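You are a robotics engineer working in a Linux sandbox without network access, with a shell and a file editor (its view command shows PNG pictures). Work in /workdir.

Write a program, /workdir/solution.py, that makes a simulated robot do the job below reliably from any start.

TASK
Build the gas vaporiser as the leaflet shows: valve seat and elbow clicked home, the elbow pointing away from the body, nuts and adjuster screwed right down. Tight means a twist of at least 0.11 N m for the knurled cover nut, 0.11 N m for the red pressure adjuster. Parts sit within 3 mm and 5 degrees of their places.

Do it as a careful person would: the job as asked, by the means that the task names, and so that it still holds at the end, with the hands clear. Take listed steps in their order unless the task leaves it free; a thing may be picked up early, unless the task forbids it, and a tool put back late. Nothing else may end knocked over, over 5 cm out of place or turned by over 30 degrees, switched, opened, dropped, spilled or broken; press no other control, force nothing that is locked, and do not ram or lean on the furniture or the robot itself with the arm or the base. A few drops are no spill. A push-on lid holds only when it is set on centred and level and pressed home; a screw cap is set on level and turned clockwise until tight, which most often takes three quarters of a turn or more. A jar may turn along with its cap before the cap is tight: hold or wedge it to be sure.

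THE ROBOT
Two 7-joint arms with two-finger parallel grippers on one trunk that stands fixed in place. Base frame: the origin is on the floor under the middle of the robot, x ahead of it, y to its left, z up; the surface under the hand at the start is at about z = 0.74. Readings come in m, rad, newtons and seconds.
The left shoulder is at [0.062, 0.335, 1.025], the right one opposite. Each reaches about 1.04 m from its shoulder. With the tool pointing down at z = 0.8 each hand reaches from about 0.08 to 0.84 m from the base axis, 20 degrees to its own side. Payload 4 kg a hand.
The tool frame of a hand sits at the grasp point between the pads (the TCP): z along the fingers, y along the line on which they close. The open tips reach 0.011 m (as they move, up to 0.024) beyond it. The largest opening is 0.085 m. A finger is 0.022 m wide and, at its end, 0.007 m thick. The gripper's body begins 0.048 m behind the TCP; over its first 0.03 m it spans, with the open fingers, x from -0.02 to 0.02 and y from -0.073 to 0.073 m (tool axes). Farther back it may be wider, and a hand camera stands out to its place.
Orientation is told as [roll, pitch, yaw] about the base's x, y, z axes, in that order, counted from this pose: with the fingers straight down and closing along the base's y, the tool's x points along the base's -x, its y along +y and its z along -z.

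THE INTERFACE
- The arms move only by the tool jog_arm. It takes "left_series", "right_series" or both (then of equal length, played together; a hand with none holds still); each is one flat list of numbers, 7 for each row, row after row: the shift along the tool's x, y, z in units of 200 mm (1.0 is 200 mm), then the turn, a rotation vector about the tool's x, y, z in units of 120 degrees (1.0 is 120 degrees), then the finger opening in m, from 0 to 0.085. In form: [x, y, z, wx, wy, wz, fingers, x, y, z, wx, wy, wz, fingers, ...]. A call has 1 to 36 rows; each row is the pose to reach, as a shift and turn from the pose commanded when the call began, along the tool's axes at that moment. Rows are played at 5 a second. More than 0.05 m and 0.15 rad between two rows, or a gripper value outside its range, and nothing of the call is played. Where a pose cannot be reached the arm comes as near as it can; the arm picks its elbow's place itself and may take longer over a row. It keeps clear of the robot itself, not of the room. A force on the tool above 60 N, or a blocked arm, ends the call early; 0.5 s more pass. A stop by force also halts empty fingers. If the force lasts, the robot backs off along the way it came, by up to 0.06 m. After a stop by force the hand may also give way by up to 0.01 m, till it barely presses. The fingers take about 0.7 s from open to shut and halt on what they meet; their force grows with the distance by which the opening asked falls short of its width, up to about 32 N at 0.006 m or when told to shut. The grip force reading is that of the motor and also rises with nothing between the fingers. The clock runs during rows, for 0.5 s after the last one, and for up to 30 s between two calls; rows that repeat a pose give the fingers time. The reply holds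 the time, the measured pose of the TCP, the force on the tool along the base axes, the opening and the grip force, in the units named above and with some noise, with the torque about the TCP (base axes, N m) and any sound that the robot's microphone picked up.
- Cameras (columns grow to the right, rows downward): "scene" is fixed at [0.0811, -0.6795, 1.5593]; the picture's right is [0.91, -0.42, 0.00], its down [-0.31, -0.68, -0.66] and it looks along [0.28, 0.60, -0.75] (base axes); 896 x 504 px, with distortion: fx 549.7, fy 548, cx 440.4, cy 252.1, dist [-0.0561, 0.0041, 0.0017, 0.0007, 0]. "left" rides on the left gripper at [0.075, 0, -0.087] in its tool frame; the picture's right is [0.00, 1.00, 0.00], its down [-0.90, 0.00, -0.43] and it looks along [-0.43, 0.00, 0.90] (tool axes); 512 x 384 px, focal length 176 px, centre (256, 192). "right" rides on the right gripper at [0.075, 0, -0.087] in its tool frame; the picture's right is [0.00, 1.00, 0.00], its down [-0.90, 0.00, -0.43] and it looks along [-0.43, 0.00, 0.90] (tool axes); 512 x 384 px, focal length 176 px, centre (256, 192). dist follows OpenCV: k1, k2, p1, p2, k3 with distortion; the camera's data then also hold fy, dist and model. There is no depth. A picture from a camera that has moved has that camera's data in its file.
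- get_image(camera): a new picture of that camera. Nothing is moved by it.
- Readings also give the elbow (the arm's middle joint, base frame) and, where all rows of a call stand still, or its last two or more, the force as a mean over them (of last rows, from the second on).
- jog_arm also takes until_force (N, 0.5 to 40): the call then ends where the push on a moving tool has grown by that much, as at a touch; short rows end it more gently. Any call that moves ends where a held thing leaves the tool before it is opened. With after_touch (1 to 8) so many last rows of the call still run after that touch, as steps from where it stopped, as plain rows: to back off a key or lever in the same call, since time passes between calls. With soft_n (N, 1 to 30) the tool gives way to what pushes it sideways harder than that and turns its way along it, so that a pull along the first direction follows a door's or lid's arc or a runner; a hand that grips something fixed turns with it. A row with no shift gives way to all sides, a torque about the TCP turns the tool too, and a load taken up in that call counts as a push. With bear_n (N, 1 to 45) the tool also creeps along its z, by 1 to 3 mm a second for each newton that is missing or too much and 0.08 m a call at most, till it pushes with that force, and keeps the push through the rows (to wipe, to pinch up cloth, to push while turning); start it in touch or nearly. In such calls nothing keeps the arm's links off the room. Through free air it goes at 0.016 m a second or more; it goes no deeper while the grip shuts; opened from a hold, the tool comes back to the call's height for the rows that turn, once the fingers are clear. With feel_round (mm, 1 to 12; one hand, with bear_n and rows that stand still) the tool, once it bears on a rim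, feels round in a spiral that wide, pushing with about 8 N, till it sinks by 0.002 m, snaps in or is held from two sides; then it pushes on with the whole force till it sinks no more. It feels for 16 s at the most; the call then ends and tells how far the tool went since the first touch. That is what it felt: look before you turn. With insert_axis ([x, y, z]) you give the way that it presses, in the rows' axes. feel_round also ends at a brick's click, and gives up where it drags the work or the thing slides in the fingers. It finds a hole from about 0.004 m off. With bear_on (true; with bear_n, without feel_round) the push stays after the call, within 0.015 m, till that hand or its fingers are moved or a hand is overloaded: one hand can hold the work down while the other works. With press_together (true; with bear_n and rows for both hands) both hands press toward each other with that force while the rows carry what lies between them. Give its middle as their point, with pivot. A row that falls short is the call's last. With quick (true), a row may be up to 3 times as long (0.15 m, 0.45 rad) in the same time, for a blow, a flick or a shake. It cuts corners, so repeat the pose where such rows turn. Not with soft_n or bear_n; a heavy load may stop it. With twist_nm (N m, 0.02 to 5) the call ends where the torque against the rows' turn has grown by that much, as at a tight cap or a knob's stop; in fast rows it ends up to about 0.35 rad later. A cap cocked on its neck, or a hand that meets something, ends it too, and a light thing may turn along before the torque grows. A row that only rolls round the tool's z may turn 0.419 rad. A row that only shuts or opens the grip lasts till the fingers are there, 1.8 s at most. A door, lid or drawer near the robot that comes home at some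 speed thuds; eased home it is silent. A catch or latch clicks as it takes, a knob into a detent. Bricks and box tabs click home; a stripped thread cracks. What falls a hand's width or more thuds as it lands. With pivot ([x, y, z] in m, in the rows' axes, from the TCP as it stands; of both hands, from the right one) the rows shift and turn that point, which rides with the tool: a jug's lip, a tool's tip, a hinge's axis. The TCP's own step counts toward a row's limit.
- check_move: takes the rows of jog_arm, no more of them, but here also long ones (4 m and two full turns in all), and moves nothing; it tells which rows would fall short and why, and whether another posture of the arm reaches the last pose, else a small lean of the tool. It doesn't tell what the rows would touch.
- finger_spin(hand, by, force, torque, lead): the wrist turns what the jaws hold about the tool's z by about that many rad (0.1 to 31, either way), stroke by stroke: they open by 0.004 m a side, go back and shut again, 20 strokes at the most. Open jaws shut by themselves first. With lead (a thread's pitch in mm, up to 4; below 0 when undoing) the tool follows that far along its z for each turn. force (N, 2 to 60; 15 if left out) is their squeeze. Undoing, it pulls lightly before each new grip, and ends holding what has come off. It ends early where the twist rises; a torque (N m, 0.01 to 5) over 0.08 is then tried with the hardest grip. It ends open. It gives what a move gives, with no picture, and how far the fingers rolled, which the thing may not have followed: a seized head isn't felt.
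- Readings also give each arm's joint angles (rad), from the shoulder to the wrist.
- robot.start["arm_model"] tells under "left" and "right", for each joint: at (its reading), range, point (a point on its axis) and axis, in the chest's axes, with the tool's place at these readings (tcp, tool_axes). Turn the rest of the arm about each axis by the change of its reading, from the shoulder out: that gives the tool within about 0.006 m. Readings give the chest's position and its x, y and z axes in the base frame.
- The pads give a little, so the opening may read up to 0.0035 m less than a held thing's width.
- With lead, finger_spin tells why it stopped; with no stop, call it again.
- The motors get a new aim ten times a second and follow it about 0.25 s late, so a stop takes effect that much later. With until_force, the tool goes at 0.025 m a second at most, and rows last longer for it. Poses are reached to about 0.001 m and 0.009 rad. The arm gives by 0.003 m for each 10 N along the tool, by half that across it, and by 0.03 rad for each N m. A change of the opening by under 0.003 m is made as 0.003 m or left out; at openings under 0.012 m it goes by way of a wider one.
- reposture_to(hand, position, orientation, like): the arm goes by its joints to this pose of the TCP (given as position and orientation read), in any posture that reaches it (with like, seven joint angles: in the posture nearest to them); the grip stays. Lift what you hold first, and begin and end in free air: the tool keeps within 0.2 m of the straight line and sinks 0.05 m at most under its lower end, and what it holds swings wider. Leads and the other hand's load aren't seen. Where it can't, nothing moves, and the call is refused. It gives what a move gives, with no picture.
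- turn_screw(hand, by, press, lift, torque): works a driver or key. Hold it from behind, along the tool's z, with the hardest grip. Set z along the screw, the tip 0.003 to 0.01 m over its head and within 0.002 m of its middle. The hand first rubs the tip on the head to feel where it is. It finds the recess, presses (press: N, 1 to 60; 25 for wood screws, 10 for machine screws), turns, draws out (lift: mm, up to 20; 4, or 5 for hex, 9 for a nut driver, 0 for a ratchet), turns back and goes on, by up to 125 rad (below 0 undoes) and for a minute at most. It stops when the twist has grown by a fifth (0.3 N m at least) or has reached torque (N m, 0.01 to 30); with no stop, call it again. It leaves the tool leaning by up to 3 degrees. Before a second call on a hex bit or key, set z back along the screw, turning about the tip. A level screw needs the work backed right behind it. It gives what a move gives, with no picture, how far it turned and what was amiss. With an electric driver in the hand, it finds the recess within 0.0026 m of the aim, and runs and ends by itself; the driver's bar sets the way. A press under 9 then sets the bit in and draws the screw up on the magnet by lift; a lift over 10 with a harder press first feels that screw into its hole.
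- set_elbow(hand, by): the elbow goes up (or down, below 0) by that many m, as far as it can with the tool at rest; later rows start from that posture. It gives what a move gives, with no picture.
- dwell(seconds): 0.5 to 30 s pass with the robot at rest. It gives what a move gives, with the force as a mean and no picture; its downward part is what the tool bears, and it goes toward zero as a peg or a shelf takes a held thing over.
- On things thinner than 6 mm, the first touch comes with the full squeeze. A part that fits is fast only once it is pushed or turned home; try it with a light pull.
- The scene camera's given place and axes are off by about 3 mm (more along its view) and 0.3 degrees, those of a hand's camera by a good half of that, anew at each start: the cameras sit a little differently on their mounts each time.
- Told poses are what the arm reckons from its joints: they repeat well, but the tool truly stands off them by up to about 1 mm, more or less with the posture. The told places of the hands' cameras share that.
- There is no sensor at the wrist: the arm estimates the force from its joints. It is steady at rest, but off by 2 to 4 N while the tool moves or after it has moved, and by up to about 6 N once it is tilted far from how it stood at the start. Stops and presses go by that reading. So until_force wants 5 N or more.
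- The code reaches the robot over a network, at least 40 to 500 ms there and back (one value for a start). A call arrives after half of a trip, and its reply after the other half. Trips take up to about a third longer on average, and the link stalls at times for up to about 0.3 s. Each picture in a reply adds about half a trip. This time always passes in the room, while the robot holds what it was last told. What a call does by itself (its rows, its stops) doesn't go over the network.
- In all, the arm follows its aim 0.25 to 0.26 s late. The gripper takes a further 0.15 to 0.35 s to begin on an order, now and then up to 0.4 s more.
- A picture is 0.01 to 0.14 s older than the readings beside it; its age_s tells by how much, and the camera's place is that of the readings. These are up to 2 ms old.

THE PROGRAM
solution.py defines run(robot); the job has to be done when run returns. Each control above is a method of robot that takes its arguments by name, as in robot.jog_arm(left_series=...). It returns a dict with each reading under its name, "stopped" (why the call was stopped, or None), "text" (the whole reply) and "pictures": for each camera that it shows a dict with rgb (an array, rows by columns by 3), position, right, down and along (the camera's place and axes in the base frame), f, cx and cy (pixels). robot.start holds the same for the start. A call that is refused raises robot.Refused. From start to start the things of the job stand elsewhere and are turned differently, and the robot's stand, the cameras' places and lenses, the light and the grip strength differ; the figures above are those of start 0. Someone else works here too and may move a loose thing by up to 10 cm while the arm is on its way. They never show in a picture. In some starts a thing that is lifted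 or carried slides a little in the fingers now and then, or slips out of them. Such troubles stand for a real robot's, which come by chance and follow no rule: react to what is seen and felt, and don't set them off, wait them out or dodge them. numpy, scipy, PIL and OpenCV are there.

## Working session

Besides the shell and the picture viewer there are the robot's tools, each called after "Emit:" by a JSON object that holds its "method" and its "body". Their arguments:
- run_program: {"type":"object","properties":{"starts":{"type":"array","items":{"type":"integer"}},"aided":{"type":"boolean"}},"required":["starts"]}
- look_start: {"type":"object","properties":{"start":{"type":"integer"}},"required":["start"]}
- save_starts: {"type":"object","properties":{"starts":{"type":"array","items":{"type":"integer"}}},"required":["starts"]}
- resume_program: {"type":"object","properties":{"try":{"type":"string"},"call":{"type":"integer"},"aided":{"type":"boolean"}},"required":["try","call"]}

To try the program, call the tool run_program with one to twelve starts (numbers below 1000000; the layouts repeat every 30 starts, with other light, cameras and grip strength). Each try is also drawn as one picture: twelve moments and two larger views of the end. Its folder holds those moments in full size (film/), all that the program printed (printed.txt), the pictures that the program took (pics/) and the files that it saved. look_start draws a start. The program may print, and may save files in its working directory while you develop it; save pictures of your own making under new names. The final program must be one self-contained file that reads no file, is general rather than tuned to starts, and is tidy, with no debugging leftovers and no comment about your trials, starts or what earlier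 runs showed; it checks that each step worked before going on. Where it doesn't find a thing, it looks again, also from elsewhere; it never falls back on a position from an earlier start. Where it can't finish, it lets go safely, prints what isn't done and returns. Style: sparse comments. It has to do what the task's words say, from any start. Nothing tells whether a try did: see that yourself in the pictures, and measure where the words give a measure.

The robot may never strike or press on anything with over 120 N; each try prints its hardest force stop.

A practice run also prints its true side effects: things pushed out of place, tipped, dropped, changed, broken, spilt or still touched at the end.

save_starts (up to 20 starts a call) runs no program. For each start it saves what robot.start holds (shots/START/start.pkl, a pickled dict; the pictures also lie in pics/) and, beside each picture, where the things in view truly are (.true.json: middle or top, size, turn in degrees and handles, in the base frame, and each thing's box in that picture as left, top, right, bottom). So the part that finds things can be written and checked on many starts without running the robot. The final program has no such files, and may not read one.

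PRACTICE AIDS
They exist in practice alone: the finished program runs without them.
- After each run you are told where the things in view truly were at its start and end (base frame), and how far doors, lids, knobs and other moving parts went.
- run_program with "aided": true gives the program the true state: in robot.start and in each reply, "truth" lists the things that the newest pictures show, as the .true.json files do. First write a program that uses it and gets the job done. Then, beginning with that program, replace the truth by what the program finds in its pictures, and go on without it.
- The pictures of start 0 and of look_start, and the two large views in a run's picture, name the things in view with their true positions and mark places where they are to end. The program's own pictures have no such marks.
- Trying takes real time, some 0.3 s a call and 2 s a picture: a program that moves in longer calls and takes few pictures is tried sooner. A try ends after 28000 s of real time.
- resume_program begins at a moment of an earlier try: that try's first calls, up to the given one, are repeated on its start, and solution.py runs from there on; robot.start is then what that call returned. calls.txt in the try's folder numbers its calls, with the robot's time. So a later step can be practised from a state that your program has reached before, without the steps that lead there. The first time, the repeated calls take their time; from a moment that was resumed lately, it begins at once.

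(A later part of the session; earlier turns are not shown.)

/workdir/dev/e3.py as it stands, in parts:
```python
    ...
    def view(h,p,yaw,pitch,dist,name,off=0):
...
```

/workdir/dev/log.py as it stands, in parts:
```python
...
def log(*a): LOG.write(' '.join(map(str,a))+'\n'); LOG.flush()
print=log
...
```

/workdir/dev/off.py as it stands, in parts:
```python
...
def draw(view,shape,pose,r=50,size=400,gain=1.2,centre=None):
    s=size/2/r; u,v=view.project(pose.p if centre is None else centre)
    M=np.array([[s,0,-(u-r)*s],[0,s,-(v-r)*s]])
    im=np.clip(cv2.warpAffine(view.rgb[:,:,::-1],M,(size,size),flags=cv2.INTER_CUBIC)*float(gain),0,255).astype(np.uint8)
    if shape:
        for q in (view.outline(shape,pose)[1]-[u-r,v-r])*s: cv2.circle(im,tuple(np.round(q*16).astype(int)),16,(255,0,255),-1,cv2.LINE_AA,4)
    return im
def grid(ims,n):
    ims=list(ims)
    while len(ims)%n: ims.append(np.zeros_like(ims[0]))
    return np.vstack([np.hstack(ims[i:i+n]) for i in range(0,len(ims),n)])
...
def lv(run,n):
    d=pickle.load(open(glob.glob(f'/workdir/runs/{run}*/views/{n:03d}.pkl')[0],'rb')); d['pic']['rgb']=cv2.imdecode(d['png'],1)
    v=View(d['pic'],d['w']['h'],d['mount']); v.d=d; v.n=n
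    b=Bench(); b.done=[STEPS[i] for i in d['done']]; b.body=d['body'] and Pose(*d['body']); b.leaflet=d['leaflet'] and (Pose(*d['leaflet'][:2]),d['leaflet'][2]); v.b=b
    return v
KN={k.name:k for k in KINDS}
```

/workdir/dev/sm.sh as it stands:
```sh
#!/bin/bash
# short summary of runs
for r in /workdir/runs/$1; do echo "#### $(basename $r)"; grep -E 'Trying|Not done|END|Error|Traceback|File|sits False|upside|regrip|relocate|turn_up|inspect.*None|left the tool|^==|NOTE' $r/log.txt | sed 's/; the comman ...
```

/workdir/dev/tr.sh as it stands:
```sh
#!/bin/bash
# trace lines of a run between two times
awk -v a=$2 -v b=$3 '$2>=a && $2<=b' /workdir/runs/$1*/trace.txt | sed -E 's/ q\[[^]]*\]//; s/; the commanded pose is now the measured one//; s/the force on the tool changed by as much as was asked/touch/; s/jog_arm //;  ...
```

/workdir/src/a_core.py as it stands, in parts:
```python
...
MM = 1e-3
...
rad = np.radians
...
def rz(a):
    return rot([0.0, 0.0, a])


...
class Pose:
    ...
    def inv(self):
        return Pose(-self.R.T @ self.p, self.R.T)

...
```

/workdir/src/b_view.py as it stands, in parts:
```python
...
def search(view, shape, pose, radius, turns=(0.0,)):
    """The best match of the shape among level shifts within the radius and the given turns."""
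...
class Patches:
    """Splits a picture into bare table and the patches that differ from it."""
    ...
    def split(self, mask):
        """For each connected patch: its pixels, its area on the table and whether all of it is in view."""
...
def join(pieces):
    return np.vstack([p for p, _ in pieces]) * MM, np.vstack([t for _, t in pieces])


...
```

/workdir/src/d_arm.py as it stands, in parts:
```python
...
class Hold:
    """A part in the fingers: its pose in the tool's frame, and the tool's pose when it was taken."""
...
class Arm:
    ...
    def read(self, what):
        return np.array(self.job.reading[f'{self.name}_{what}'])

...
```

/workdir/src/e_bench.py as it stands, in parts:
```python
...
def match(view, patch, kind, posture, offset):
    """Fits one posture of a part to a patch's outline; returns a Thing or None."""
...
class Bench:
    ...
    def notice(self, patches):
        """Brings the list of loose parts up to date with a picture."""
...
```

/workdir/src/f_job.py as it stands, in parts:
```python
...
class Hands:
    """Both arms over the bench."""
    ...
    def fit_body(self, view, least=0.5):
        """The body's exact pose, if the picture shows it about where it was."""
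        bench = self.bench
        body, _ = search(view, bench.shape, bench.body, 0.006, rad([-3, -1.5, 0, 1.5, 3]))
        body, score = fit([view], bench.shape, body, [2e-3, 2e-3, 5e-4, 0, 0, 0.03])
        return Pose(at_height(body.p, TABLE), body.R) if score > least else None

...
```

Emit:
{"method": "run_program", "body": {"starts": [1,3,4,5,6,7,8,9], "aided": true}}

```text
start 1: the program ran to its end; ended at 1496 s after 413 calls; force stops 0; side effects: none; picture: runs/019_start1/film.png
truly, at the start (base frame, m): vaporiser body middle [0.448, -0.004, 0.768], turned -90.0 degrees; bronze filter thimble middle [0.272, -0.048, 0.751], turned 56.0 degrees; valve rocker middle [0.406, 0.218, 0.745], turned -125.0 degrees; orange bossed diaphragm middle [0.509, 0.211, 0.749], turned 81.0 degrees; blue main spring middle [0.41, 0.134, 0.755], turned -27.0 degrees; nylon spring seat middle [0.412, 0.324, 0.747], turned -174.0 degrees; black tower cover middle [0.484, -0.209, 0.764], turned -84.0 degrees; brass valve seat middle [0.584, 0.057, 0.748], turned 25.0 degrees; knurled cover nut middle [0.304, -0.182, 0.746], turned -67.0 degrees; knurled cover nut middle [0.388, -0.143, 0.746], turned -122.0 degrees; knurled cover nut middle [0.305, -0.245, 0.746], turned -7.0 degrees; knurled cover nut middle [0.402, -0.343, 0.746], turned 136.0 degrees; red pressure adjuster middle [0.573, -0.035, 0.751], turned 34.0 degrees; green outlet elbow middle [0.529, -0.372, 0.751], turned -166.0 degrees; vaporiser leaflet middle [0.727, 0.05, 0.873], turned -92.0 degrees
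truly, at the end (base frame, m): vaporiser body middle [0.443, -0.007, 0.768], turned -102.0 degrees; nylon spring seat middle [0.434, 0.0, 0.813], turned 131.0 degrees; black tower cover middle [0.433, -0.001, 0.806], turned -88.0 degrees; knurled cover nut middle [0.398, 0.054, 0.797], turned -48.0 degrees; knurled cover nut middle [0.468, -0.055, 0.797], turned -134.0 degrees; knurled cover nut middle [0.488, 0.035, 0.797], turned 28.0 degrees; knurled cover nut middle [0.378, -0.036, 0.797], turned 171.0 degrees; red pressure adjuster middle [0.433, -0.001, 0.832], turned 52.0 degrees; green outlet elbow middle [0.413, -0.092, 0.78], turned -104.0 degrees

start 3: the program ran to its end; ended at 1744 s after 496 calls; force stops 0; side effects: none; picture: runs/019_start3/film.png
truly, at the start (base frame, m): vaporiser body middle [0.514, 0.04, 0.768], turned -92.0 degrees; bronze filter thimble middle [0.609, 0.237, 0.751], turned 152.0 degrees; valve rocker middle [0.659, 0.358, 0.745], turned 72.0 degrees; orange bossed diaphragm middle [0.342, 0.06, 0.749], turned -178.0 degrees; blue main spring middle [0.44, 0.311, 0.755], turned -2.0 degrees; nylon spring seat middle [0.355, 0.239, 0.747], turned -144.0 degrees; black tower cover middle [0.565, -0.167, 0.764], turned 140.0 degrees; brass valve seat middle [0.547, 0.228, 0.748], turned 89.0 degrees; knurled cover nut middle [0.447, -0.095, 0.746], turned 35.0 degrees; knurled cover nut middle [0.348, -0.141, 0.746], turned -16.0 degrees; knurled cover nut middle [0.291, -0.178, 0.746], turned 130.0 degrees; knurled cover nut middle [0.333, -0.266, 0.746], turned -84.0 degrees; red pressure adjuster middle [0.626, -0.007, 0.751], turned -5.0 degrees; green outlet elbow middle [0.468, -0.296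, 0.751], turned -59.0 degrees; vaporiser leaflet middle [0.802, 0.062, 0.873], turned -84.0 degrees
truly, at the end (base frame, m): vaporiser body middle [0.511, 0.037, 0.768], turned -98.0 degrees; nylon spring seat middle [0.5, 0.042, 0.813], turned -164.0 degrees; black tower cover middle [0.501, 0.042, 0.806], turned -99.0 degrees; knurled cover nut middle [0.539, -0.01, 0.796], turned 15.0 degrees; knurled cover nut middle [0.553, 0.081, 0.796], turned 176.0 degrees; knurled cover nut middle [0.448, 0.004, 0.796], turned -82.0 degrees; red pressure adjuster middle [0.501, 0.042, 0.832], turned -9.0 degrees; green outlet elbow middle [0.486, -0.05, 0.78], turned -98.0 degrees

start 4: the program ran to its end; ended at 1780 s after 530 calls; force stops 0; side effects: none; picture: runs/019_start4/film.png
truly, at the start (base frame, m): vaporiser body middle [0.519, 0.017, 0.768], turned -80.0 degrees; bronze filter thimble middle [0.333, 0.321, 0.751], turned 50.0 degrees; valve rocker middle [0.326, 0.218, 0.745], turned -39.0 degrees; orange bossed diaphragm middle [0.616, 0.333, 0.749], turned -86.0 degrees; blue main spring middle [0.336, -0.066, 0.755], turned 20.0 degrees; nylon spring seat middle [0.417, 0.251, 0.747], turned -12.0 degrees; black tower cover middle [0.52, -0.238, 0.764], turned -91.0 degrees; brass valve seat middle [0.536, 0.168, 0.748], turned -143.0 degrees; knurled cover nut middle [0.399, -0.065, 0.746], turned 55.0 degrees; knurled cover nut middle [0.332, -0.218, 0.746], turned 88.0 degrees; knurled cover nut middle [0.371, -0.142, 0.746], turned 106.0 degrees; knurled cover nut middle [0.419, -0.253, 0.746], turned -82.0 degrees; red pressure adjuster middle [0.64, -0.128, 0.751], turned 144.0 degrees; green outlet elbow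 middle [0.62, -0.307, 0.751], turned -66.0 degrees
truly, at the end (base frame, m): vaporiser body middle [0.519, 0.017, 0.768], turned -83.0 degrees; orange bossed diaphragm middle [0.507, 0.02, 0.787], turned -94.0 degrees; blue main spring middle [0.507, 0.02, 0.797], turned 42.0 degrees; nylon spring seat middle [0.507, 0.02, 0.813], turned -35.0 degrees; black tower cover middle [0.507, 0.02, 0.806], turned -83.0 degrees; knurled cover nut middle [0.558, -0.02, 0.796], turned 31.0 degrees; knurled cover nut middle [0.467, -0.032, 0.797], turned 93.0 degrees; knurled cover nut middle [0.455, 0.06, 0.796], turned 108.0 degrees; knurled cover nut middle [0.547, 0.071, 0.796], turned -80.0 degrees; green outlet elbow middle [0.452, -0.137, 0.756], turned -83.0 degrees

start 5: the program ran to its end; ended at 1893 s after 534 calls; force stops 0; side effects: none; picture: runs/019_start5/film.png
truly, at the start (base frame, m): vaporiser body middle [0.422, -0.019, 0.768], turned -84.0 degrees; bronze filter thimble middle [0.302, 0.428, 0.751], turned 145.0 degrees; valve rocker middle [0.491, 0.15, 0.745], turned -30.0 degrees; orange bossed diaphragm middle [0.333, 0.18, 0.749], turned -141.0 degrees; blue main spring middle [0.501, 0.243, 0.755], turned 158.0 degrees; nylon spring seat middle [0.542, 0.3, 0.747], turned 160.0 degrees; black tower cover middle [0.536, -0.209, 0.764], turned -78.0 degrees; brass valve seat middle [0.561, 0.155, 0.748], turned 90.0 degrees; knurled cover nut middle [0.289, -0.098, 0.746], turned -157.0 degrees; knurled cover nut middle [0.267, -0.184, 0.746], turned -115.0 degrees; knurled cover nut middle [0.335, -0.184, 0.746], turned -13.0 degrees; knurled cover nut middle [0.308, -0.249, 0.746], turned -67.0 degrees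; red pressure adjuster middle [0.534, 0.031, 0.751], turned -118.0 degrees; green outlet elbow middle [0.418, -0.257, 0.751], turned 90.0 degrees; vaporiser leaflet middle [0.74, -0.047, 0.873], turned -96.0 degrees
truly, at the end (base frame, m): vaporiser body middle [0.421, -0.021, 0.768], turned -90.0 degrees; black tower cover middle [0.41, -0.017, 0.806], turned -90.0 degrees; knurled cover nut middle [0.455, -0.063, 0.796], turned 172.0 degrees; knurled cover nut middle [0.456, 0.029, 0.796], turned -104.0 degrees; knurled cover nut middle [0.364, 0.029, 0.796], turned 9.0 degrees; knurled cover nut middle [0.363, -0.063, 0.796], turned -56.0 degrees; red pressure adjuster middle [0.41, -0.017, 0.832], turned -116.0 degrees; green outlet elbow middle [0.408, -0.111, 0.78], turned -96.0 degrees

start 6: the program ran to its end; ended at 1286 s after 436 calls; force stops 0; side effects: none; picture: runs/019_start6/film.png
truly, at the start (base frame, m): vaporiser body middle [0.557, 0.157, 0.768], turned -84.0 degrees; bronze filter thimble middle [0.47, 0.549, 0.751], turned -140.0 degrees; valve rocker middle [0.495, 0.312, 0.745], turned -152.0 degrees; orange bossed diaphragm middle [0.355, 0.079, 0.749], turned 45.0 degrees; blue main spring middle [0.526, 0.385, 0.755], turned -80.0 degrees; nylon spring seat middle [0.354, 0.337, 0.747], turned 77.0 degrees; black tower cover middle [0.676, -0.169, 0.764], turned -82.0 degrees; brass valve seat middle [0.562, 0.305, 0.748], turned 54.0 degrees; knurled cover nut middle [0.572, -0.021, 0.746], turned -138.0 degrees; knurled cover nut middle [0.568, -0.094, 0.746], turned 16.0 degrees; knurled cover nut middle [0.477, -0.132, 0.746], turned -156.0 degrees; knurled cover nut middle [0.54, -0.212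, 0.746], turned -48.0 degrees; red pressure adjuster middle [0.502, 0.048, 0.751], turned 97.0 degrees; green outlet elbow middle [0.599, -0.304, 0.751], turned 144.0 degrees; vaporiser leaflet middle [0.791, 0.153, 0.873], turned -97.0 degrees
truly, at the end (base frame, m): vaporiser body middle [0.557, 0.157, 0.768], turned -84.0 degrees; bronze filter thimble middle [0.574, 0.149, 0.761], turned 125.0 degrees; valve rocker middle [0.495, 0.312, 0.745], turned -152.0 degrees; orange bossed diaphragm middle [0.355, 0.079, 0.749], turned 45.0 degrees; blue main spring middle [0.526, 0.385, 0.755], turned -80.0 degrees; nylon spring seat middle [0.354, 0.337, 0.747], turned 77.0 degrees; black tower cover middle [0.676, -0.169, 0.764], turned -82.0 degrees; brass valve seat middle [0.562, 0.305, 0.748], turned 54.0 degrees; knurled cover nut middle [0.572, -0.021, 0.746], turned -138.0 degrees; knurled cover nut middle [0.568, -0.094, 0.746], turned 16.0 degrees; knurled cover nut middle [0.477, -0.132, 0.746], turned -156.0 degrees; knurled cover nut middle [0.54, -0.212, 0.746], turned -48.0 degrees; red pressure adjuster middle [0.502, 0.048, 0.751], turned 97.0 degrees; green outlet elbow middle [0.599, -0.304, 0.751], turned 144.0 degrees

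start 7: the program ran to its end; ended at 1669 s after 475 calls; force stops 0; side effects: none; picture: runs/019_start7/film.png
truly, at the start (base frame, m): vaporiser body middle [0.473, 0.101, 0.768], turned -91.0 degrees; bronze filter thimble middle [0.47, 0.371, 0.751], turned -45.0 degrees; valve rocker middle [0.409, 0.53, 0.745], turned -141.0 degrees; orange bossed diaphragm middle [0.27, 0.083, 0.749], turned -96.0 degrees; blue main spring middle [0.562, 0.269, 0.755], turned -31.0 degrees; nylon spring seat middle [0.359, 0.265, 0.747], turned -28.0 degrees; black tower cover middle [0.52, -0.107, 0.764], turned 25.0 degrees; brass valve seat middle [0.503, 0.28, 0.748], turned 49.0 degrees; knurled cover nut middle [0.367, 0.002, 0.746], turned -37.0 degrees; knurled cover nut middle [0.334, -0.121, 0.746], turned 71.0 degrees; knurled cover nut middle [0.403, -0.2, 0.746], turned -32.0 degrees; knurled cover nut middle [0.485, -0.228, 0.746], turned -138.0 degrees; red pressure adjuster middle [0.561, 0.0, 0.751], turned 80.0 degrees; green outlet elbow middle [0.468, -0.327, 0.751], turned 4.0 degrees; vaporiser leaflet middle [0.737, -0.003, 0.873], turned -90.0 degrees
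truly, at the end (base frame, m): vaporiser body middle [0.466, 0.084, 0.768], turned -97.0 degrees; nylon spring seat middle [0.455, 0.089, 0.813], turned -51.0 degrees; black tower cover middle [0.455, 0.09, 0.806], turned 83.0 degrees; knurled cover nut middle [0.495, 0.039, 0.796], turned -47.0 degrees; knurled cover nut middle [0.414, 0.141, 0.796], turned 97.0 degrees; knurled cover nut middle [0.506, 0.13, 0.796], turned -17.0 degrees; knurled cover nut middle [0.404, 0.049, 0.797], turned -134.0 degrees; red pressure adjuster middle [0.455, 0.09, 0.832], turned 87.0 degrees; green outlet elbow middle [0.444, -0.003, 0.78], turned -96.0 degrees

start 8: the program ran to its end; ended at 1583 s after 433 calls; force stops 0; side effects: none; picture: runs/019_start8/film.png
truly, at the start (base frame, m): vaporiser body middle [0.567, -0.004, 0.768], turned -90.0 degrees; bronze filter thimble middle [0.554, 0.163, 0.751], turned 73.0 degrees; valve rocker middle [0.415, 0.33, 0.745], turned 68.0 degrees; orange bossed diaphragm middle [0.414, 0.166, 0.749], turned -111.0 degrees; blue main spring middle [0.654, 0.307, 0.755], turned 150.0 degrees; nylon spring seat middle [0.598, 0.202, 0.747], turned -67.0 degrees; black tower cover middle [0.602, -0.208, 0.764], turned -95.0 degrees; brass valve seat middle [0.663, 0.171, 0.748], turned -86.0 degrees; knurled cover nut middle [0.448, -0.097, 0.746], turned -99.0 degrees; knurled cover nut middle [0.372, -0.073, 0.746], turned 97.0 degrees; knurled cover nut middle [0.376, -0.221, 0.746], turned 74.0 degrees; knurled cover nut middle [0.495, -0.265, 0.746], turned -26.0 degrees; red pressure adjuster middle [0.647, 0.018, 0.751], turned 118.0 degrees; green outlet elbow middle [0.606, -0.372, 0.751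], turned 0.0 degrees
truly, at the end (base frame, m): vaporiser body middle [0.568, -0.006, 0.768], turned -92.0 degrees; orange bossed diaphragm middle [0.557, -0.002, 0.787], turned -113.0 degrees; blue main spring middle [0.557, -0.001, 0.797], turned 118.0 degrees; nylon spring seat middle [0.556, -0.001, 0.813], turned -83.0 degrees; black tower cover middle [0.557, -0.001, 0.806], turned -92.0 degrees; knurled cover nut middle [0.602, -0.049, 0.796], turned -130.0 degrees; knurled cover nut middle [0.512, 0.046, 0.796], turned 86.0 degrees; knurled cover nut middle [0.51, -0.046, 0.796], turned 66.0 degrees; knurled cover nut middle [0.604, 0.043, 0.796], turned -25.0 degrees; red pressure adjuster middle [0.557, -0.001, 0.832], turned 120.0 degrees; green outlet elbow middle [0.554, -0.095, 0.78], turned -91.0 degrees

start 9: the program ran to its end; ended at 1463 s after 382 calls; force stops 0; side effects: none; picture: runs/019_start9/film.png
truly, at the start (base frame, m): vaporiser body middle [0.467, 0.096, 0.768], turned -90.0 degrees; bronze filter thimble middle [0.5, 0.22, 0.751], turned 59.0 degrees; valve rocker middle [0.4, 0.31, 0.745], turned 109.0 degrees; orange bossed diaphragm middle [0.308, 0.153, 0.749], turned 95.0 degrees; blue main spring middle [0.498, 0.409, 0.755], turned 94.0 degrees; nylon spring seat middle [0.311, 0.42, 0.747], turned -65.0 degrees; black tower cover middle [0.52, -0.133, 0.764], turned 176.0 degrees; brass valve seat middle [0.596, 0.192, 0.748], turned -88.0 degrees; knurled cover nut middle [0.423, -0.065, 0.746], turned -141.0 degrees; knurled cover nut middle [0.375, -0.037, 0.746], turned 100.0 degrees; knurled cover nut middle [0.332, -0.155, 0.746], turned -66.0 degrees; knurled cover nut middle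 [0.379, -0.238, 0.746], turned 150.0 degrees; red pressure adjuster middle [0.583, 0.085, 0.751], turned -29.0 degrees; green outlet elbow middle [0.478, -0.291, 0.756], turned -40.0 degrees; vaporiser leaflet middle [0.72, 0.129, 0.873], turned -89.0 degrees
truly, at the end (base frame, m): vaporiser body middle [0.467, 0.095, 0.768], turned -93.0 degrees; nylon spring seat middle [0.455, 0.1, 0.813], turned -113.0 degrees; black tower cover middle [0.456, 0.1, 0.806], turned 177.0 degrees; knurled cover nut middle [0.412, 0.148, 0.796], turned -146.0 degrees; knurled cover nut middle [0.499, 0.051, 0.796], turned 91.0 degrees; knurled cover nut middle [0.504, 0.143, 0.796], turned -35.0 degrees; knurled cover nut middle [0.407, 0.057, 0.797], turned 153.0 degrees; red pressure adjuster middle [0.456, 0.1, 0.832], turned -29.0 degrees; green outlet elbow middle [0.45, 0.006, 0.78], turned -95.0 degrees
```

```bash
cd /workdir; bash dev/sm.sh '019*' 16 130
```

```text
#### 019_start1
== 182.7 diaphragm
      194.3 jog_arm   stopped in row 2 (left hand): the held thing left the tool
Trying again: the diaphragm slipped out of the fingers
== 1420.3 elbow
  turn_up
END 1495.8 done 13 real 1240
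#### 019_start3
== 303.6 cover
Trying again: the cover does not go in
== 951.4 nut
      966.5 jog_arm   heard: thud / stopped in row 4 (left hand): the held thing left the tool
Trying again: the nut slipped out of the fingers
== 967.8 nut
  upside_down False
== 1212.3 nut
  upside_down False
== 1628.9 elbow
  turn_up
  relocate
  turn_up
END 1743.7 done 13 real 1570
#### 019_start4
== 1444.4 elbow
  turn_up
Trying again: the place of the elbow is out of reach
== 1514.7 elbow
Trying again: the place of the elbow is out of reach
== 1547.5 elbow
Trying again: the place of the elbow is out of reach
== 1575.1 elbow
Trying again: the place of the elbow is out of reach
== 1604.1 elbow
Trying again: the place of the elbow is out of reach
== 1632.8 elbow
Trying again: the place of the elbow is out of reach
== 1660.9 elbow
Trying again: the place of the elbow is out of reach
== 1689.3 elbow
...
Not done: elbow (the place of the elbow is out of reach)
END 1779.4 done 12 real 1556
#### 019_start5
== 137.2 valve seat
Trying again: the fingers missed the valve seat
== 154.0 valve seat
  inspect left None v21 for valve seat upright [0.561 0.155] s0.70 v20 err(25.8 87.6) tilt0
      189.2 jog_arm   stopped in row 3 (left hand): the held thing left the tool
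Trying again: the valve seat slipped out of the fingers
== 190.6 valve seat
  NOTE stray valve seat v27 s0.83 at(-26.0 -0.3 20.2) tilt2 truth(-26.7 0.1 20.0) tilt0
  NOTE retrieve
  upside_down False
== 293.4 rocker
      307.4 jog_arm   stopped in row 2 (left hand): the held thing left the tool
Trying again: the rocker slipped out of the fingers
== 1221.8 nut
      1238.7 jog_arm   stopped in row 1 (left hand): the held thing left the tool
Trying again: the nut slipped out of the fingers
...
  turn_up
END 1892.3 done 13 real 1628
#### 019_start6
== 89.8 filter
      115.5 jog_arm   stopped in row 1 (left hand): the held thing left the tool
Trying again: the filter slipped out of the fingers
== 116.8 filter
  NOTE stray filter v20 None truth(14.9 27.5 21.0) tilt0
  inspect left None v23 for filter lying [0.826 0.445] s0.40 v6 err(252.0 296.4) tilt0
  NOTE stray filter v24 None truth(13.3 28.1 21.0) tilt0
  inspect left None v35 for filter lying [0.231 0.334] s0.37 v34 err(-342.9 185.5) tilt0
  NOTE stray filter v36 None truth(13.3 28.1 21.0) tilt0
  inspect right None v39 for filter lying [0.232 0.356] s0.20 v35 err(-342.5 206.7) tilt0
  NOTE stray filter v40 None truth(13.3 28.1 21.0) tilt0
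  inspect right None v46 for filter lying [0.235 0.337] s0.38 v45 err(-339.3 188.2) tilt0
  NOTE stray filter v47 None truth(13.3 28.1 21.0) tilt0
  inspect right None v53 for filter lying [0.235 0.334] s0.37 v52 err(-339.3 185.4) tilt0
  NOTE stray filter v54 None truth(13.3 28.1 21.0) tilt0
  NOTE stray filter v79 None truth(14.9 27.5 21.0) tilt0
...
Not done: filter, valve seat, rocker, diaphragm, spring, spring seat, cover, nut, nut, nut, nut, adjuster, elbow (the left arm doe
END 1285.7 done 0 real 1228
#### 019_start7
== 163.6 rocker
      180.3 jog_arm   stopped in row 5 (left hand): the held thing left the tool
Trying again: the rocker slipped out of the fingers
== 1248.5 adjuster
Trying again: the adjuster does not go in
== 1376.5 adjuster
  upside_down False
== 1548.0 elbow
  turn_up
      1569.4 jog_arm   stopped in row 1 (right hand): the held thing left the tool
Trying again: the elbow slipped out of the fingers
== 1570.7 elbow
  turn_up
END 1669.2 done 13 real 1546
#### 019_start8
== 1449.0 elbow
  turn_up
Trying again: the elbow does not go in
== 1525.9 elbow
END 1583.1 done 13 real 1443
#### 019_start9
== 1409.3 elbow
END 1462.9 done 13 real 1355
```

```bash
cd /workdir; awk '/== 1444.4/,/== 1575/' runs/019_start4/log.txt | cut -c1-150; echo; awk '/== 89.8/,/== 116.8/' runs/019_start6/log.txt | cut -c1-150; bash dev/tr.sh 019_start6 100 117 220; tail -5 runs/019_start6/log.txt | cut -c1-250
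```

```text
== 1444.4 elbow
  inspect right elbow lying [ 0.616 -0.297] s0.65 v70 err(-4.0 10.1) tilt90
  turn_up
  set_down
  inspect right elbow upright [ 0.605 -0.306] s0.70 v72 err(-11.1 2.8) tilt0
    hand v73 (0.2 0.0 37.6) d(0.0 0.2) s0.60
    body v74 d(-0.5 -0.2 -0.2) 0.4 s0.76
    hand v74 (0.2 0.2 37.6) d(0.1 -0.1) s0.62
Trying again: the place of the elbow is out of reach
  set_down
== 1514.7 elbow
  inspect right elbow upright [ 0.45  -0.125] s0.64 v76 err(-1.6 11.7) tilt0
    hand v77 (0.5 0.0 37.4) d(-0.5 0.1) s0.77
    body v78 d(0.5 0.2 0.7) -0.0 s0.81
    hand v78 (0.5 0.1 37.4) d(-0.4 -0.0) s0.78
Trying again: the place of the elbow is out of reach
  set_down
== 1547.5 elbow
  inspect right elbow upright [ 0.45  -0.125] s0.65 v80 err(-0.8 11.9) tilt0
    hand v81 (0.1 0.0 37.8) d(-0.8 0.2) s0.77
    body v82 d(0.0 0.3 0.6) -0.1 s0.82
    hand v82 (0.1 0.2 37.8) d(-0.7 -0.0) s0.77
Trying again: the place of the elbow is out of reach
  set_down
== 1575.1 elbow

== 89.8 filter
  inspect left filter upright [0.469 0.55 ] s0.83 v15 err(-1.0 1.1) tilt0
    hand v16 (4.2 0.0 38.0) d(-0.3 -0.5) s0.83
    body v17 d(0.0 0.3 0.4) -0.0 s0.94
    hand v17 (4.2 -0.5 38.0) d(0.2 0.3) s0.87
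    hand v18 (4.2 -0.5 38.0) d(0.2 0.3) s0.85
    body v18 d(0.3 -0.3 0.4) -0.1 s0.92
      115.5 jog_arm   stopped in row 1 (left hand): the held thing left the tool; the commanded pose is now the measured one | 
Trying again: the filter slipped out of the fingers
== 116.8 filter
39 101.1 filter left [0.4678,0.5458,0.7774] [-0.002,-0.004,-1.835] F[-1.0,-0.4,1.7] w0.0156 | 
40 102.2 filter left [0.4677,0.5454,0.7981] [-0.002,-0.004,-1.835] F[-1.1,0.0,-0.2] w0.0156 |  || inhand (3.9 0.4 26.1) tilt 1 z [0.761,0.784]
42 104.0 filter left [0.4679,0.5457,0.8488] [-0.002,-0.004,-1.835] F[-1.8,0.7,-1.8] w0.0156 |  || inhand (3.6 0.3 25.8) tilt 1 z [0.811,0.835]
43 107.5 filter left [0.4761,0.1867,0.8414] [0.0,0.0,2.781] F[-1.7,0.9,2.0] w0.0156 |  || inhand (4.2 0.2 25.4) tilt 1 z [0.804,0.827]
45 109.4 filter left [0.5707,0.151,0.8399] [0.0,0.002,2.782] F[-1.0,0.9,1.1] w0.0156 |  || inhand (4.7 0.4 25.9) tilt 1 z [0.803,0.826]
47 112.1 filter {'until_force': 7} left [0.5708,0.1513,0.8003] [0.0,0.0,2.774] F[-0.5,0.9,1.3] w0.0156 |  || inhand (4.7 0.6 25.3) tilt 1 z [0.763,0.786]
48 113.5 filter left [0.5708,0.1512,0.7961] [0.0,0.0,2.774] F[0.1,1.3,1.3] w0.0156 |  || inhand (4.7 0.5 26.1) tilt 1 z [0.759,0.782]
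49 114.8 filter left [0.5705,0.1512,0.7969] [0.0,0.002,2.774] F[-0.2,-0.6,1.1] w0.0148 |  || inhand (5.9 0.1 34.9) tilt 5 z [0.75,0.774]
50 115.5 filter left [0.5703,0.1512,0.7974] [0.0,0.0,2.774] F[-0.3,-1.0,0.9] w0.0 | stopped in row 1 (left hand): the held thing left the tool || inhand (4.2 0.7 36.4) tilt 0 z [0.75,0.773]
51 116.8 filter left [0.5701,0.1516,0.8476] [0.0,0.002,2.774] F[-2.3,-0.1,0.0] w0.0 | 
Trying again: the left arm does not reach its pose
== 1277.0 filter
Trying again: the left arm does not reach its pose
Not done: filter, valve seat, rocker, diaphragm, spring, spring seat, cover, nut, nut, nut, nut, adjuster, elbow (the left arm does not reach its pose)
END 1285.7 done 0 real 1228
```

```bash
cd /workdir; awk '/== 1248.5/,/== 1548/' runs/019_start7/log.txt | cut -c1-150; echo; awk '/== 1449/,/END/' runs/019_start8/log.txt | cut -c1-150; echo; awk '/== 303.6/,/ nut$/' runs/019_start3/log.txt | cut -c1-150
```

```text
== 1248.5 adjuster
  inspect right adjuster upright [0.561 0.001] s0.74 v69 err(-0.1 0.6) tilt0
    hand v70 (0.1 0.0 35.1) d(-0.1 0.3) s0.78
    body v71 d(-0.3 0.5 0.8) -1.7 s0.83
    hand v71 (0.1 0.3 35.1) d(-0.0 -0.0) s0.82
    hand v72 (0.1 0.3 35.1) d(1.2 0.1) s0.60
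    body v72 d(0.4 0.3 0.6) -0.1 s0.87
    foot (0.2 0.1 90.5) True
    foot (0.2 0.1 90.4) None
      1292.5 jog_arm 9  the right tool went since the first touch: [0.0, 0.0, -0.0001] | 
    foot (-0.0 0.4 90.4) None
    body v73 d(-3.9 -7.0 0.7) 0.7 s0.83
    hand v73 (0.1 0.3 35.1) d(-0.0 0.0) s0.58
    hand v74 (0.1 0.3 35.1) d(0.8 0.1) s0.60
    body v74 d(0.3 -0.2 0.2) 0.1 s0.88
    foot (0.2 -0.1 90.4) True
    foot (0.1 -0.1 90.4) None
      1325.5 jog_arm 9  the right tool went since the first touch: [0.0006, -0.0009, -0.0001] | 
    foot (0.8 1.0 90.2) None
    body v75 d(-2.0 -3.2 0.7) -0.9 s0.84
    hand v75 (0.1 0.3 35.1) d(0.7 0.1) s0.61
    hand v76 (0.1 0.3 35.1) d(1.4 0.2) s0.65
    body v76 d(0.2 0.1 0.3) 0.1 s0.86
    foot (0.5 0.1 90.2) True
    foot (0.4 0.2 90.2) None
      1362.3 jog_arm 9  the right tool went since the first touch: [-0.0009, 0.0013, -0.0002] | 
    foot (-0.8 -1.1 90.2) None
Trying again: the adjuster does not go in
  set_down
== 1376.5 adjuster
  inspect left adjuster upright [0.576 0.049] s0.66 v78 err(0.6 -0.0) tilt0
  upside_down False
    hand v80 (-0.3 0.0 34.7) d(0.6 0.1) s0.71
    body v81 d(-1.0 -7.2 0.1) 0.4 s0.82
    hand v81 (-0.3 0.1 34.7) d(0.6 0.2) s0.75
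    hand v82 (-0.3 0.1 34.7) d(0.7 0.0) s0.82
    body v82 d(0.2 -0.8 0.4) -0.6 s0.86
    foot (0.2 0.6 87.0) True
      1458.6 finger_spin  0.08 fingers rolled: 12.566 / strokes: 5 | body -94 0.74 adjuster 86 0.824
      1525.9 finger_spin  0.08 fingers rolled: 11.921 / strokes: 6 / stopped: TWIST | body -94 0.74 adjuster 102 0.821
      1546.8 finger_spin  0.13 fingers rolled: 0.017 / strokes: 2 / stopped: TWIST | body -97 0.74 adjuster 87 0.821
== 1548.0 elbow

== 1449.0 elbow
  inspect right elbow lying [ 0.596 -0.371] s0.55 v70 err(-10.1 0.6) tilt90
  turn_up
  set_down
  inspect right elbow upright [ 0.596 -0.381] s0.63 v72 err(-10.0 -3.8) tilt0
    hand v73 (0.0 0.0 37.3) d(-0.1 0.1) s0.63
    body v74 d(0.3 -0.6 0.3) 0.1 s0.73
    hand v74 (0.0 0.1 37.3) d(0.0 -0.1) s0.60
    hand v75 (0.0 0.1 37.3) d(-0.1 -0.0) s0.59
    body v75 d(2.9 -2.2 0.0) -2.9 s0.97
    body v76 d(0.2 0.2 0.5) 0.1 s0.73
    hand v76 (0.0 0.1 37.3) d(-0.0 -0.0) s0.61
    hand v77 (0.0 0.1 37.3) d(-0.2 -0.0) s0.59
    body v77 d(2.9 -2.1 0.0) -3.0 s0.97
    body v78 d(-0.1 -0.2 0.3) -0.1 s0.74
    hand v78 (0.0 0.1 37.3) d(-0.1 -0.0) s0.60
    hand v79 (0.0 0.1 37.3) d(-0.2 -0.0) s0.59
    body v79 d(3.1 -2.0 0.0) -2.8 s0.96
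Trying again: the elbow does not go in
  set_down
== 1525.9 elbow
  inspect right elbow upright [ 0.55  -0.325] s0.63 v81 err(0.9 11.7) tilt0
    hand v82 (0.2 0.0 37.5) d(-0.8 -0.0) s0.72
    body v83 d(-0.4 0.3 0.3) -0.0 s0.77
    hand v83 (0.2 -0.0 37.5) d(-0.6 0.1) s0.73
    hand v84 (0.2 -0.0 37.5) d(-0.6 0.1) s0.75
    body v84 d(-0.2 -0.1 0.4) 0.1 s0.79
    foot (81.8 -0.1 36.5) True
    foot (81.9 -0.1 36.5) None
      1565.8 jog_arm 9  the right tool went since the first touch: [-0.0015, -0.0006, -0.0104] / stopped in row 8 (right hand): it sank and bears agai
    foot (82.1 -1.0 25.9) None
    body v85 d(-0.3 -0.6 0.2) -0.3 s0.71
  sits True v85 d(-0.5 -0.2) 0.7 s0.81 truth (93.4 -1.2) foot 25 tilt 0 yaw 0
      1574.7 jog_arm 32  heard: snap | 
END 1583.1 done 13 real 1443

== 303.6 cover
  inspect right cover upright [ 0.566 -0.167] s0.85 v45 err(0.5 -0.0) tilt0
    hand v46 (0.4 0.0 51.3) d(0.1 -0.3) s0.68
    body v47 d(0.7 0.3 0.4) 0.3 s0.90
    hand v47 (0.4 -0.3 51.3) d(0.0 0.3) s0.70
    hand v48 (0.4 -0.3 51.3) d(0.1 0.6) s0.57
    body v48 d(0.9 0.9 0.1) 1.0 s0.67
    foot (0.1 0.0 58.1) True
    foot (-0.7 0.4 57.7) None
      347.4 jog_arm 9  the right tool went since the first touch: [0.0004, 0.0018, -0.0128] / stopped in row 8 (right hand): it sank and bears again, 
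    foot (-3.6 1.8 45.1) None
    body v49 d(0.2 0.2 0.4) -0.0 s0.88
    hand v49 (0.4 -0.3 51.3) d(-0.7 -0.7) s0.52
    hand v50 (0.4 -0.3 51.3) d(0.3 0.3) s0.42
    body v50 d(4.3 3.3 0.1) 4.3 s0.67
    body v51 d(-0.0 -0.2 0.3) -0.2 s0.85
    hand v51 (0.4 -0.3 51.3) d(0.3 0.2) s0.39
    hand v52 (0.4 -0.3 51.3) d(0.5 0.3) s0.41
    body v52 d(-0.8 1.2 -0.1) 6.0 s0.58
    foot (-0.4 0.1 48.3) True
    foot (-0.9 0.3 48.3) None
      388.8 jog_arm 9  the right tool went since the first touch: [0.0, -0.001, -0.0033] | 
    foot (0.3 0.5 44.9) None
Trying again: the cover does not go in
  set_down
== 404.4 cover
  inspect right cover upright [ 0.601 -0.351] s0.84 v54 err(0.8 0.4) tilt0
    hand v55 (0.0 0.0 52.0) d(-0.3 -0.2) s0.70
    body v56 d(-0.6 -1.3 0.6) -1.5 s0.89
    hand v56 (0.0 -0.2 52.0) d(0.1 0.3) s0.70
    hand v57 (0.0 -0.2 52.0) d(0.7 0.3) s0.70
    body v57 d(0.2 -0.4 -0.2) 0.5 s0.73
    foot (0.5 -0.0 41.5) True
    body v58 d(0.2 0.3 0.7) 0.1 s0.88
  sits True v58 d(0.1 0.1) 0.3 s0.77 truth (-0.1 0.2) foot 41 tilt 0 yaw 0
== 441.5 nut
```

```bash
cd /workdir; cat > /tmp/v.py <<'EOF'
exec(open('/workdir/dev/off.py').read())
ims=[]
class H: pass
for run,n in [('019_start8',74),('019_start8',75),('019_start8',83),('019_start8',84),('019_start3',47),('019_start3',48)]:
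    v=lv(run,n); b=v.b
    k,p,R=v.d['hold']; kind=KN[k]
    h=Hold.__new__(Hold); h.kind=kind; h.pose=Pose(p,R); v.held=h.spheres
    j=H(); j.bench=b
    body=Hands.fit_body(j,v,0.1)
    T=[t for t in v.d['truth'] if 'body' in t['name']][0]
    print(run,n,np.round(body.p[:2]/MM,1),np.degrees(body.yaw).round(1),'true',np.round((np.array(T['centre'])-rz(rad(T['yaw']))@(0.003,0.0115,0))[:2]/MM,1),T['yaw'])
    ims.append(draw(v,b.shape,body,r=150,size=480,centre=body@(0.02,0,0.04)))
cv2.imwrite('/workdir/v/a.png',grid(ims,3))
EOF
python /tmp/v.py
```

```text
019_start8 74 [558.2  -1.3] -91.1 true [556.6  -1.8] -91.0
019_start8 75 [561.1  -3.6] -94.0 true [556.6  -1.8] -91.0
019_start8 83 [557.9  -1.1] -91.1 true [556.6  -1.8] -91.0
019_start8 84 [557.7  -1.2] -91.0 true [556.6  -1.8] -91.0
019_start3 47 [503.   43.9] -91.8 true [502.6  43.4] -92.0
019_start3 48 [504.   44.8] -90.8 true [502.6  43.4] -92.0
```

View /workdir/v/a.png

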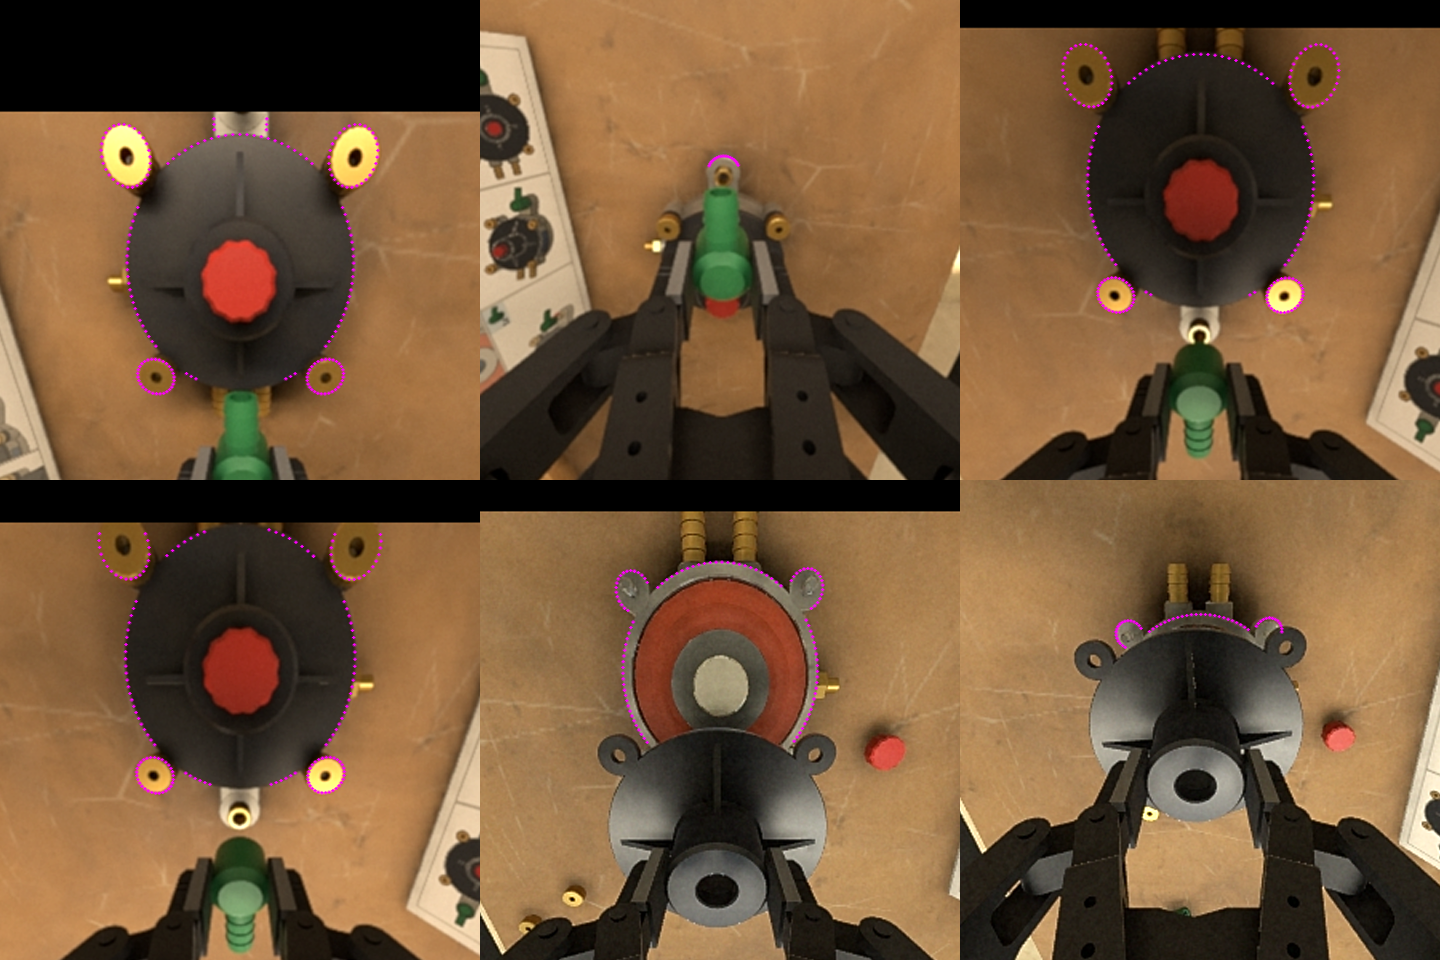

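```bash
cd /workdir; cat > dev/ins.py <<'EOF'
import sys,glob,re,collections
S=collections.defaultdict(list)
REST={'filter':10,'valve seat':12,'rocker':27.7,'diaphragm':39,'spring':42,'spring seat':66,'cover':41.5,'nut':56,'adjuster':87,'elbow':25.5}
for r in sorted(glob.glob('/workdir/runs/'+sys.argv[1])):
    k=None; cur=None
    for l in open(r+'/log.txt'):
        if l.startswith('=='): k=l.strip().split(' ',2)[2]
        m=re.match(r'\s+foot \((\S+) (\S+) (\S+)\) (\w+)',l)
        if m:
            ok=abs(float(m[3])-REST[k])<2.2
            if m[4]!='None': S[k].append('.' if ok else f'{r[-2:].strip("t")}:x{float(m[3]):.0f}')
            elif S[k]: S[k][-1]+='>ok' if ok else '>'
        m=re.search(r'first touch: \[(\S+), (\S+), (\S+)\]',l)
        if m and S[k]: S[k][-1]+=f'({float(m[1])*1e3:.1f},{float(m[2])*1e3:.1f})'
for k,v in S.items(): print(k,v.count('.'),'direct;',' '.join(x for x in v if x!='.'))
EOF
python dev/ins.py '01[79]*'; tail -12 runs/019_start6/trace.txt | sed -E 's/jog_arm //' | cut -c1-230; grep -n -m3 'does not reach' runs/019_start6/log.txt;  grep survey runs/019_start4/log.txt
```

```text
filter 9 direct; 1:x17>ok 3:x17>ok
valve seat 4 direct; 0:x16>ok 1:x16>ok 3:x17>(-0.6,0.2)>ok 3:x16>ok 5:x16>ok 8:x17>ok 9:x17>(-0.3,0.4)>ok
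rocker 11 direct; 
diaphragm 9 direct; 1:x41>ok .>ok
spring 10 direct; 3:x46>(-0.6,-0.1)> 3:x46>(-0.5,-0.3)> 3:x46>(-0.7,0.0)> 3:x53>ok
spring seat 10 direct; 7:x72>ok
cover 9 direct; 1:x57>(1.1,-0.8)> .>ok(-0.1,-0.8)>ok 3:x58>(0.4,1.8)> 3:x48>(0.0,-1.0)>
nut 39 direct; 
adjuster 9 direct; 7:x90>(0.0,0.0)> 7:x90>(0.6,-0.9)> 7:x90>(-0.9,1.3)>
elbow 2 direct; 0:x36>ok 2:x36>(-1.5,-0.5)>ok 3:x36>ok 5:x36>(-2.4,0.4)>ok 8:x36>(-1.5,-0.6)>ok 9:x36>(1.6,-3.0)>ok
425 1271.4 filter {} left [0.172, -0.2793, 0.907] [0.0, -0.002, 1.571] F[-1.6, 0.7, 1.7] w0.0853 q[1.2, 0.9, -0.6, 1.0, 0.4, 1.4, -0.1] | 
426 1272.3 filter {} left [0.172, -0.2793, 0.907] [0.0, -0.002, 1.571] F[-1.6, 0.7, 1.8] w0.0853 q[1.2, 0.9, -0.6, 1.0, 0.4, 1.4, -0.1] | 
427 1273.3 filter {} left [0.172, -0.2793, 0.907] [0.0, -0.002, 1.571] F[-1.6, 0.8, 1.7] w0.0853 q[1.2, 0.9, -0.6, 1.0, 0.4, 1.4, -0.1] | 
428 1274.2 filter {} left [0.172, -0.2793, 0.907] [0.0, -0.002, 1.571] F[-1.6, 0.8, 1.8] w0.0853 q[1.2, 0.9, -0.6, 1.0, 0.4, 1.4, -0.1] | 
429 1275.1 filter {} left [0.172, -0.2794, 0.907] [0.0, -0.002, 1.571] F[-1.6, 0.8, 1.8] w0.0853 q[1.2, 0.9, -0.6, 1.0, 0.4, 1.4, -0.1] | 
430 1276.0 filter {} left [0.172, -0.2793, 0.907] [0.0, -0.002, 1.571] F[-1.6, 0.8, 1.8] w0.0853 q[1.2, 0.9, -0.6, 1.0, 0.4, 1.4, -0.1] | 
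431 1277.0 filter {} left [0.172, -0.2793, 0.907] [0.0, -0.002, 1.571] F[-1.6, 0.8, 1.8] w0.0853 q[1.2, 0.9, -0.6, 1.0, 0.4, 1.4, -0.1] | 
432 1278.0 filter {} left [0.172, -0.2793, 0.907] [0.0, -0.002, 1.571] F[-1.7, 0.7, 1.8] w0.0853 q[1.2, 0.9, -0.6, 1.0, 0.4, 1.4, -0.1] | 
433 1278.9 filter {} left [0.172, -0.2793, 0.907] [0.0, -0.002, 1.571] F[-1.6, 0.7, 1.7] w0.0853 q[1.2, 0.9, -0.6, 1.0, 0.4, 1.4, -0.1] | 
434 1279.8 filter {} left [0.172, -0.2793, 0.907] [0.0, -0.002, 1.571] F[-1.6, 0.7, 1.8] w0.0853 q[1.2, 0.9, -0.6, 1.0, 0.4, 1.4, -0.1] | 
435 1284.7 filter {} left [0.3501, 0.4808, 0.9972] [0.004, 0.002, 1.573] F[-0.4, -1.2, 2.5] w0.0853 q[-0.6, 0.1, -0.1, 1.9, 0.0, 1.1, 2.0] | 
436 1285.7 filter {} left [0.3502, 0.479, 0.9988] [0.002, 0.0, 1.571] F[-1.1, -0.2, 2.5] w0.0853 q[-0.6, 0.1, -0.1, 1.9, 0.0, 1.1, 2.0] | 
72:  inspect left the left arm does not reach its pose v176 for filter lying [-0.041 -0.389] s0.36 v176 err(-614.7 -538.3) tilt0
73:Trying again: the left arm does not reach its pose
75:Trying again: the left arm does not reach its pose
survey 24.8 (array([0.507, 0.02 ]), -80) (array([ 0.704, -0.044]), np.float64(0.21)) ['elbow 0.66', 'cover 0.88', 'nut 0.80', 'filter 0.30', 'spring 0.69', 'juster 0.75', 'nut 0.77', 'nut 0.85', 'nut 0.78', 'g seat 0.23', 'e seat 0.74', 'rocker 0.56', 'g seat 0.82', 'phragm 0.89', 'filter 0.80']
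```

```bash
cd /workdir; cat > /tmp/v.py <<'EOF'
exec(open('/workdir/dev/off.py').read())
V=[lv('019_start4',n) for n in range(1,7)]; b=lv('019_start4',7).b
for v in V: b.notice(Patches(v))
for t in b.things:
    if t.score<0.5: print(t.kind.name,t.posture,t.p.round(3),round(t.score,2),t.view.n,(b.body.inv()@t.p/MM).round())
EOF
python /tmp/v.py; grep -h -A14 '== .* elbow' runs/01[79]*/log.txt | grep 'sits' | cut -c1-120
```

```text
filter upright [ 0.496 -0.045  0.74 ] 0.3 3 [ 62. -22.   0.]
spring seat upright [ 0.441 -0.024  0.74 ] 0.23 4 [ 32. -72.   0.]
  sits True v76 d(-0.2 0.8) -0.4 s0.71 truth (92.6 -0.6) foot 25 tilt 0 yaw -1
  sits True v81 d(-0.3 -0.2) -0.9 s0.84 truth (93.7 -0.8) foot 25 tilt 0 yaw -2
  sits True v91 d(-0.1 0.2) 0.7 s0.69 truth (93.6 0.5) foot 25 tilt 0 yaw 0
  sits True v85 d(-0.5 -0.2) 0.7 s0.81 truth (93.4 -1.2) foot 25 tilt 0 yaw 0
  sits True v74 d(-0.5 -0.1) -2.5 s0.86 truth (94.0 0.2) foot 25 tilt 0 yaw -2
```

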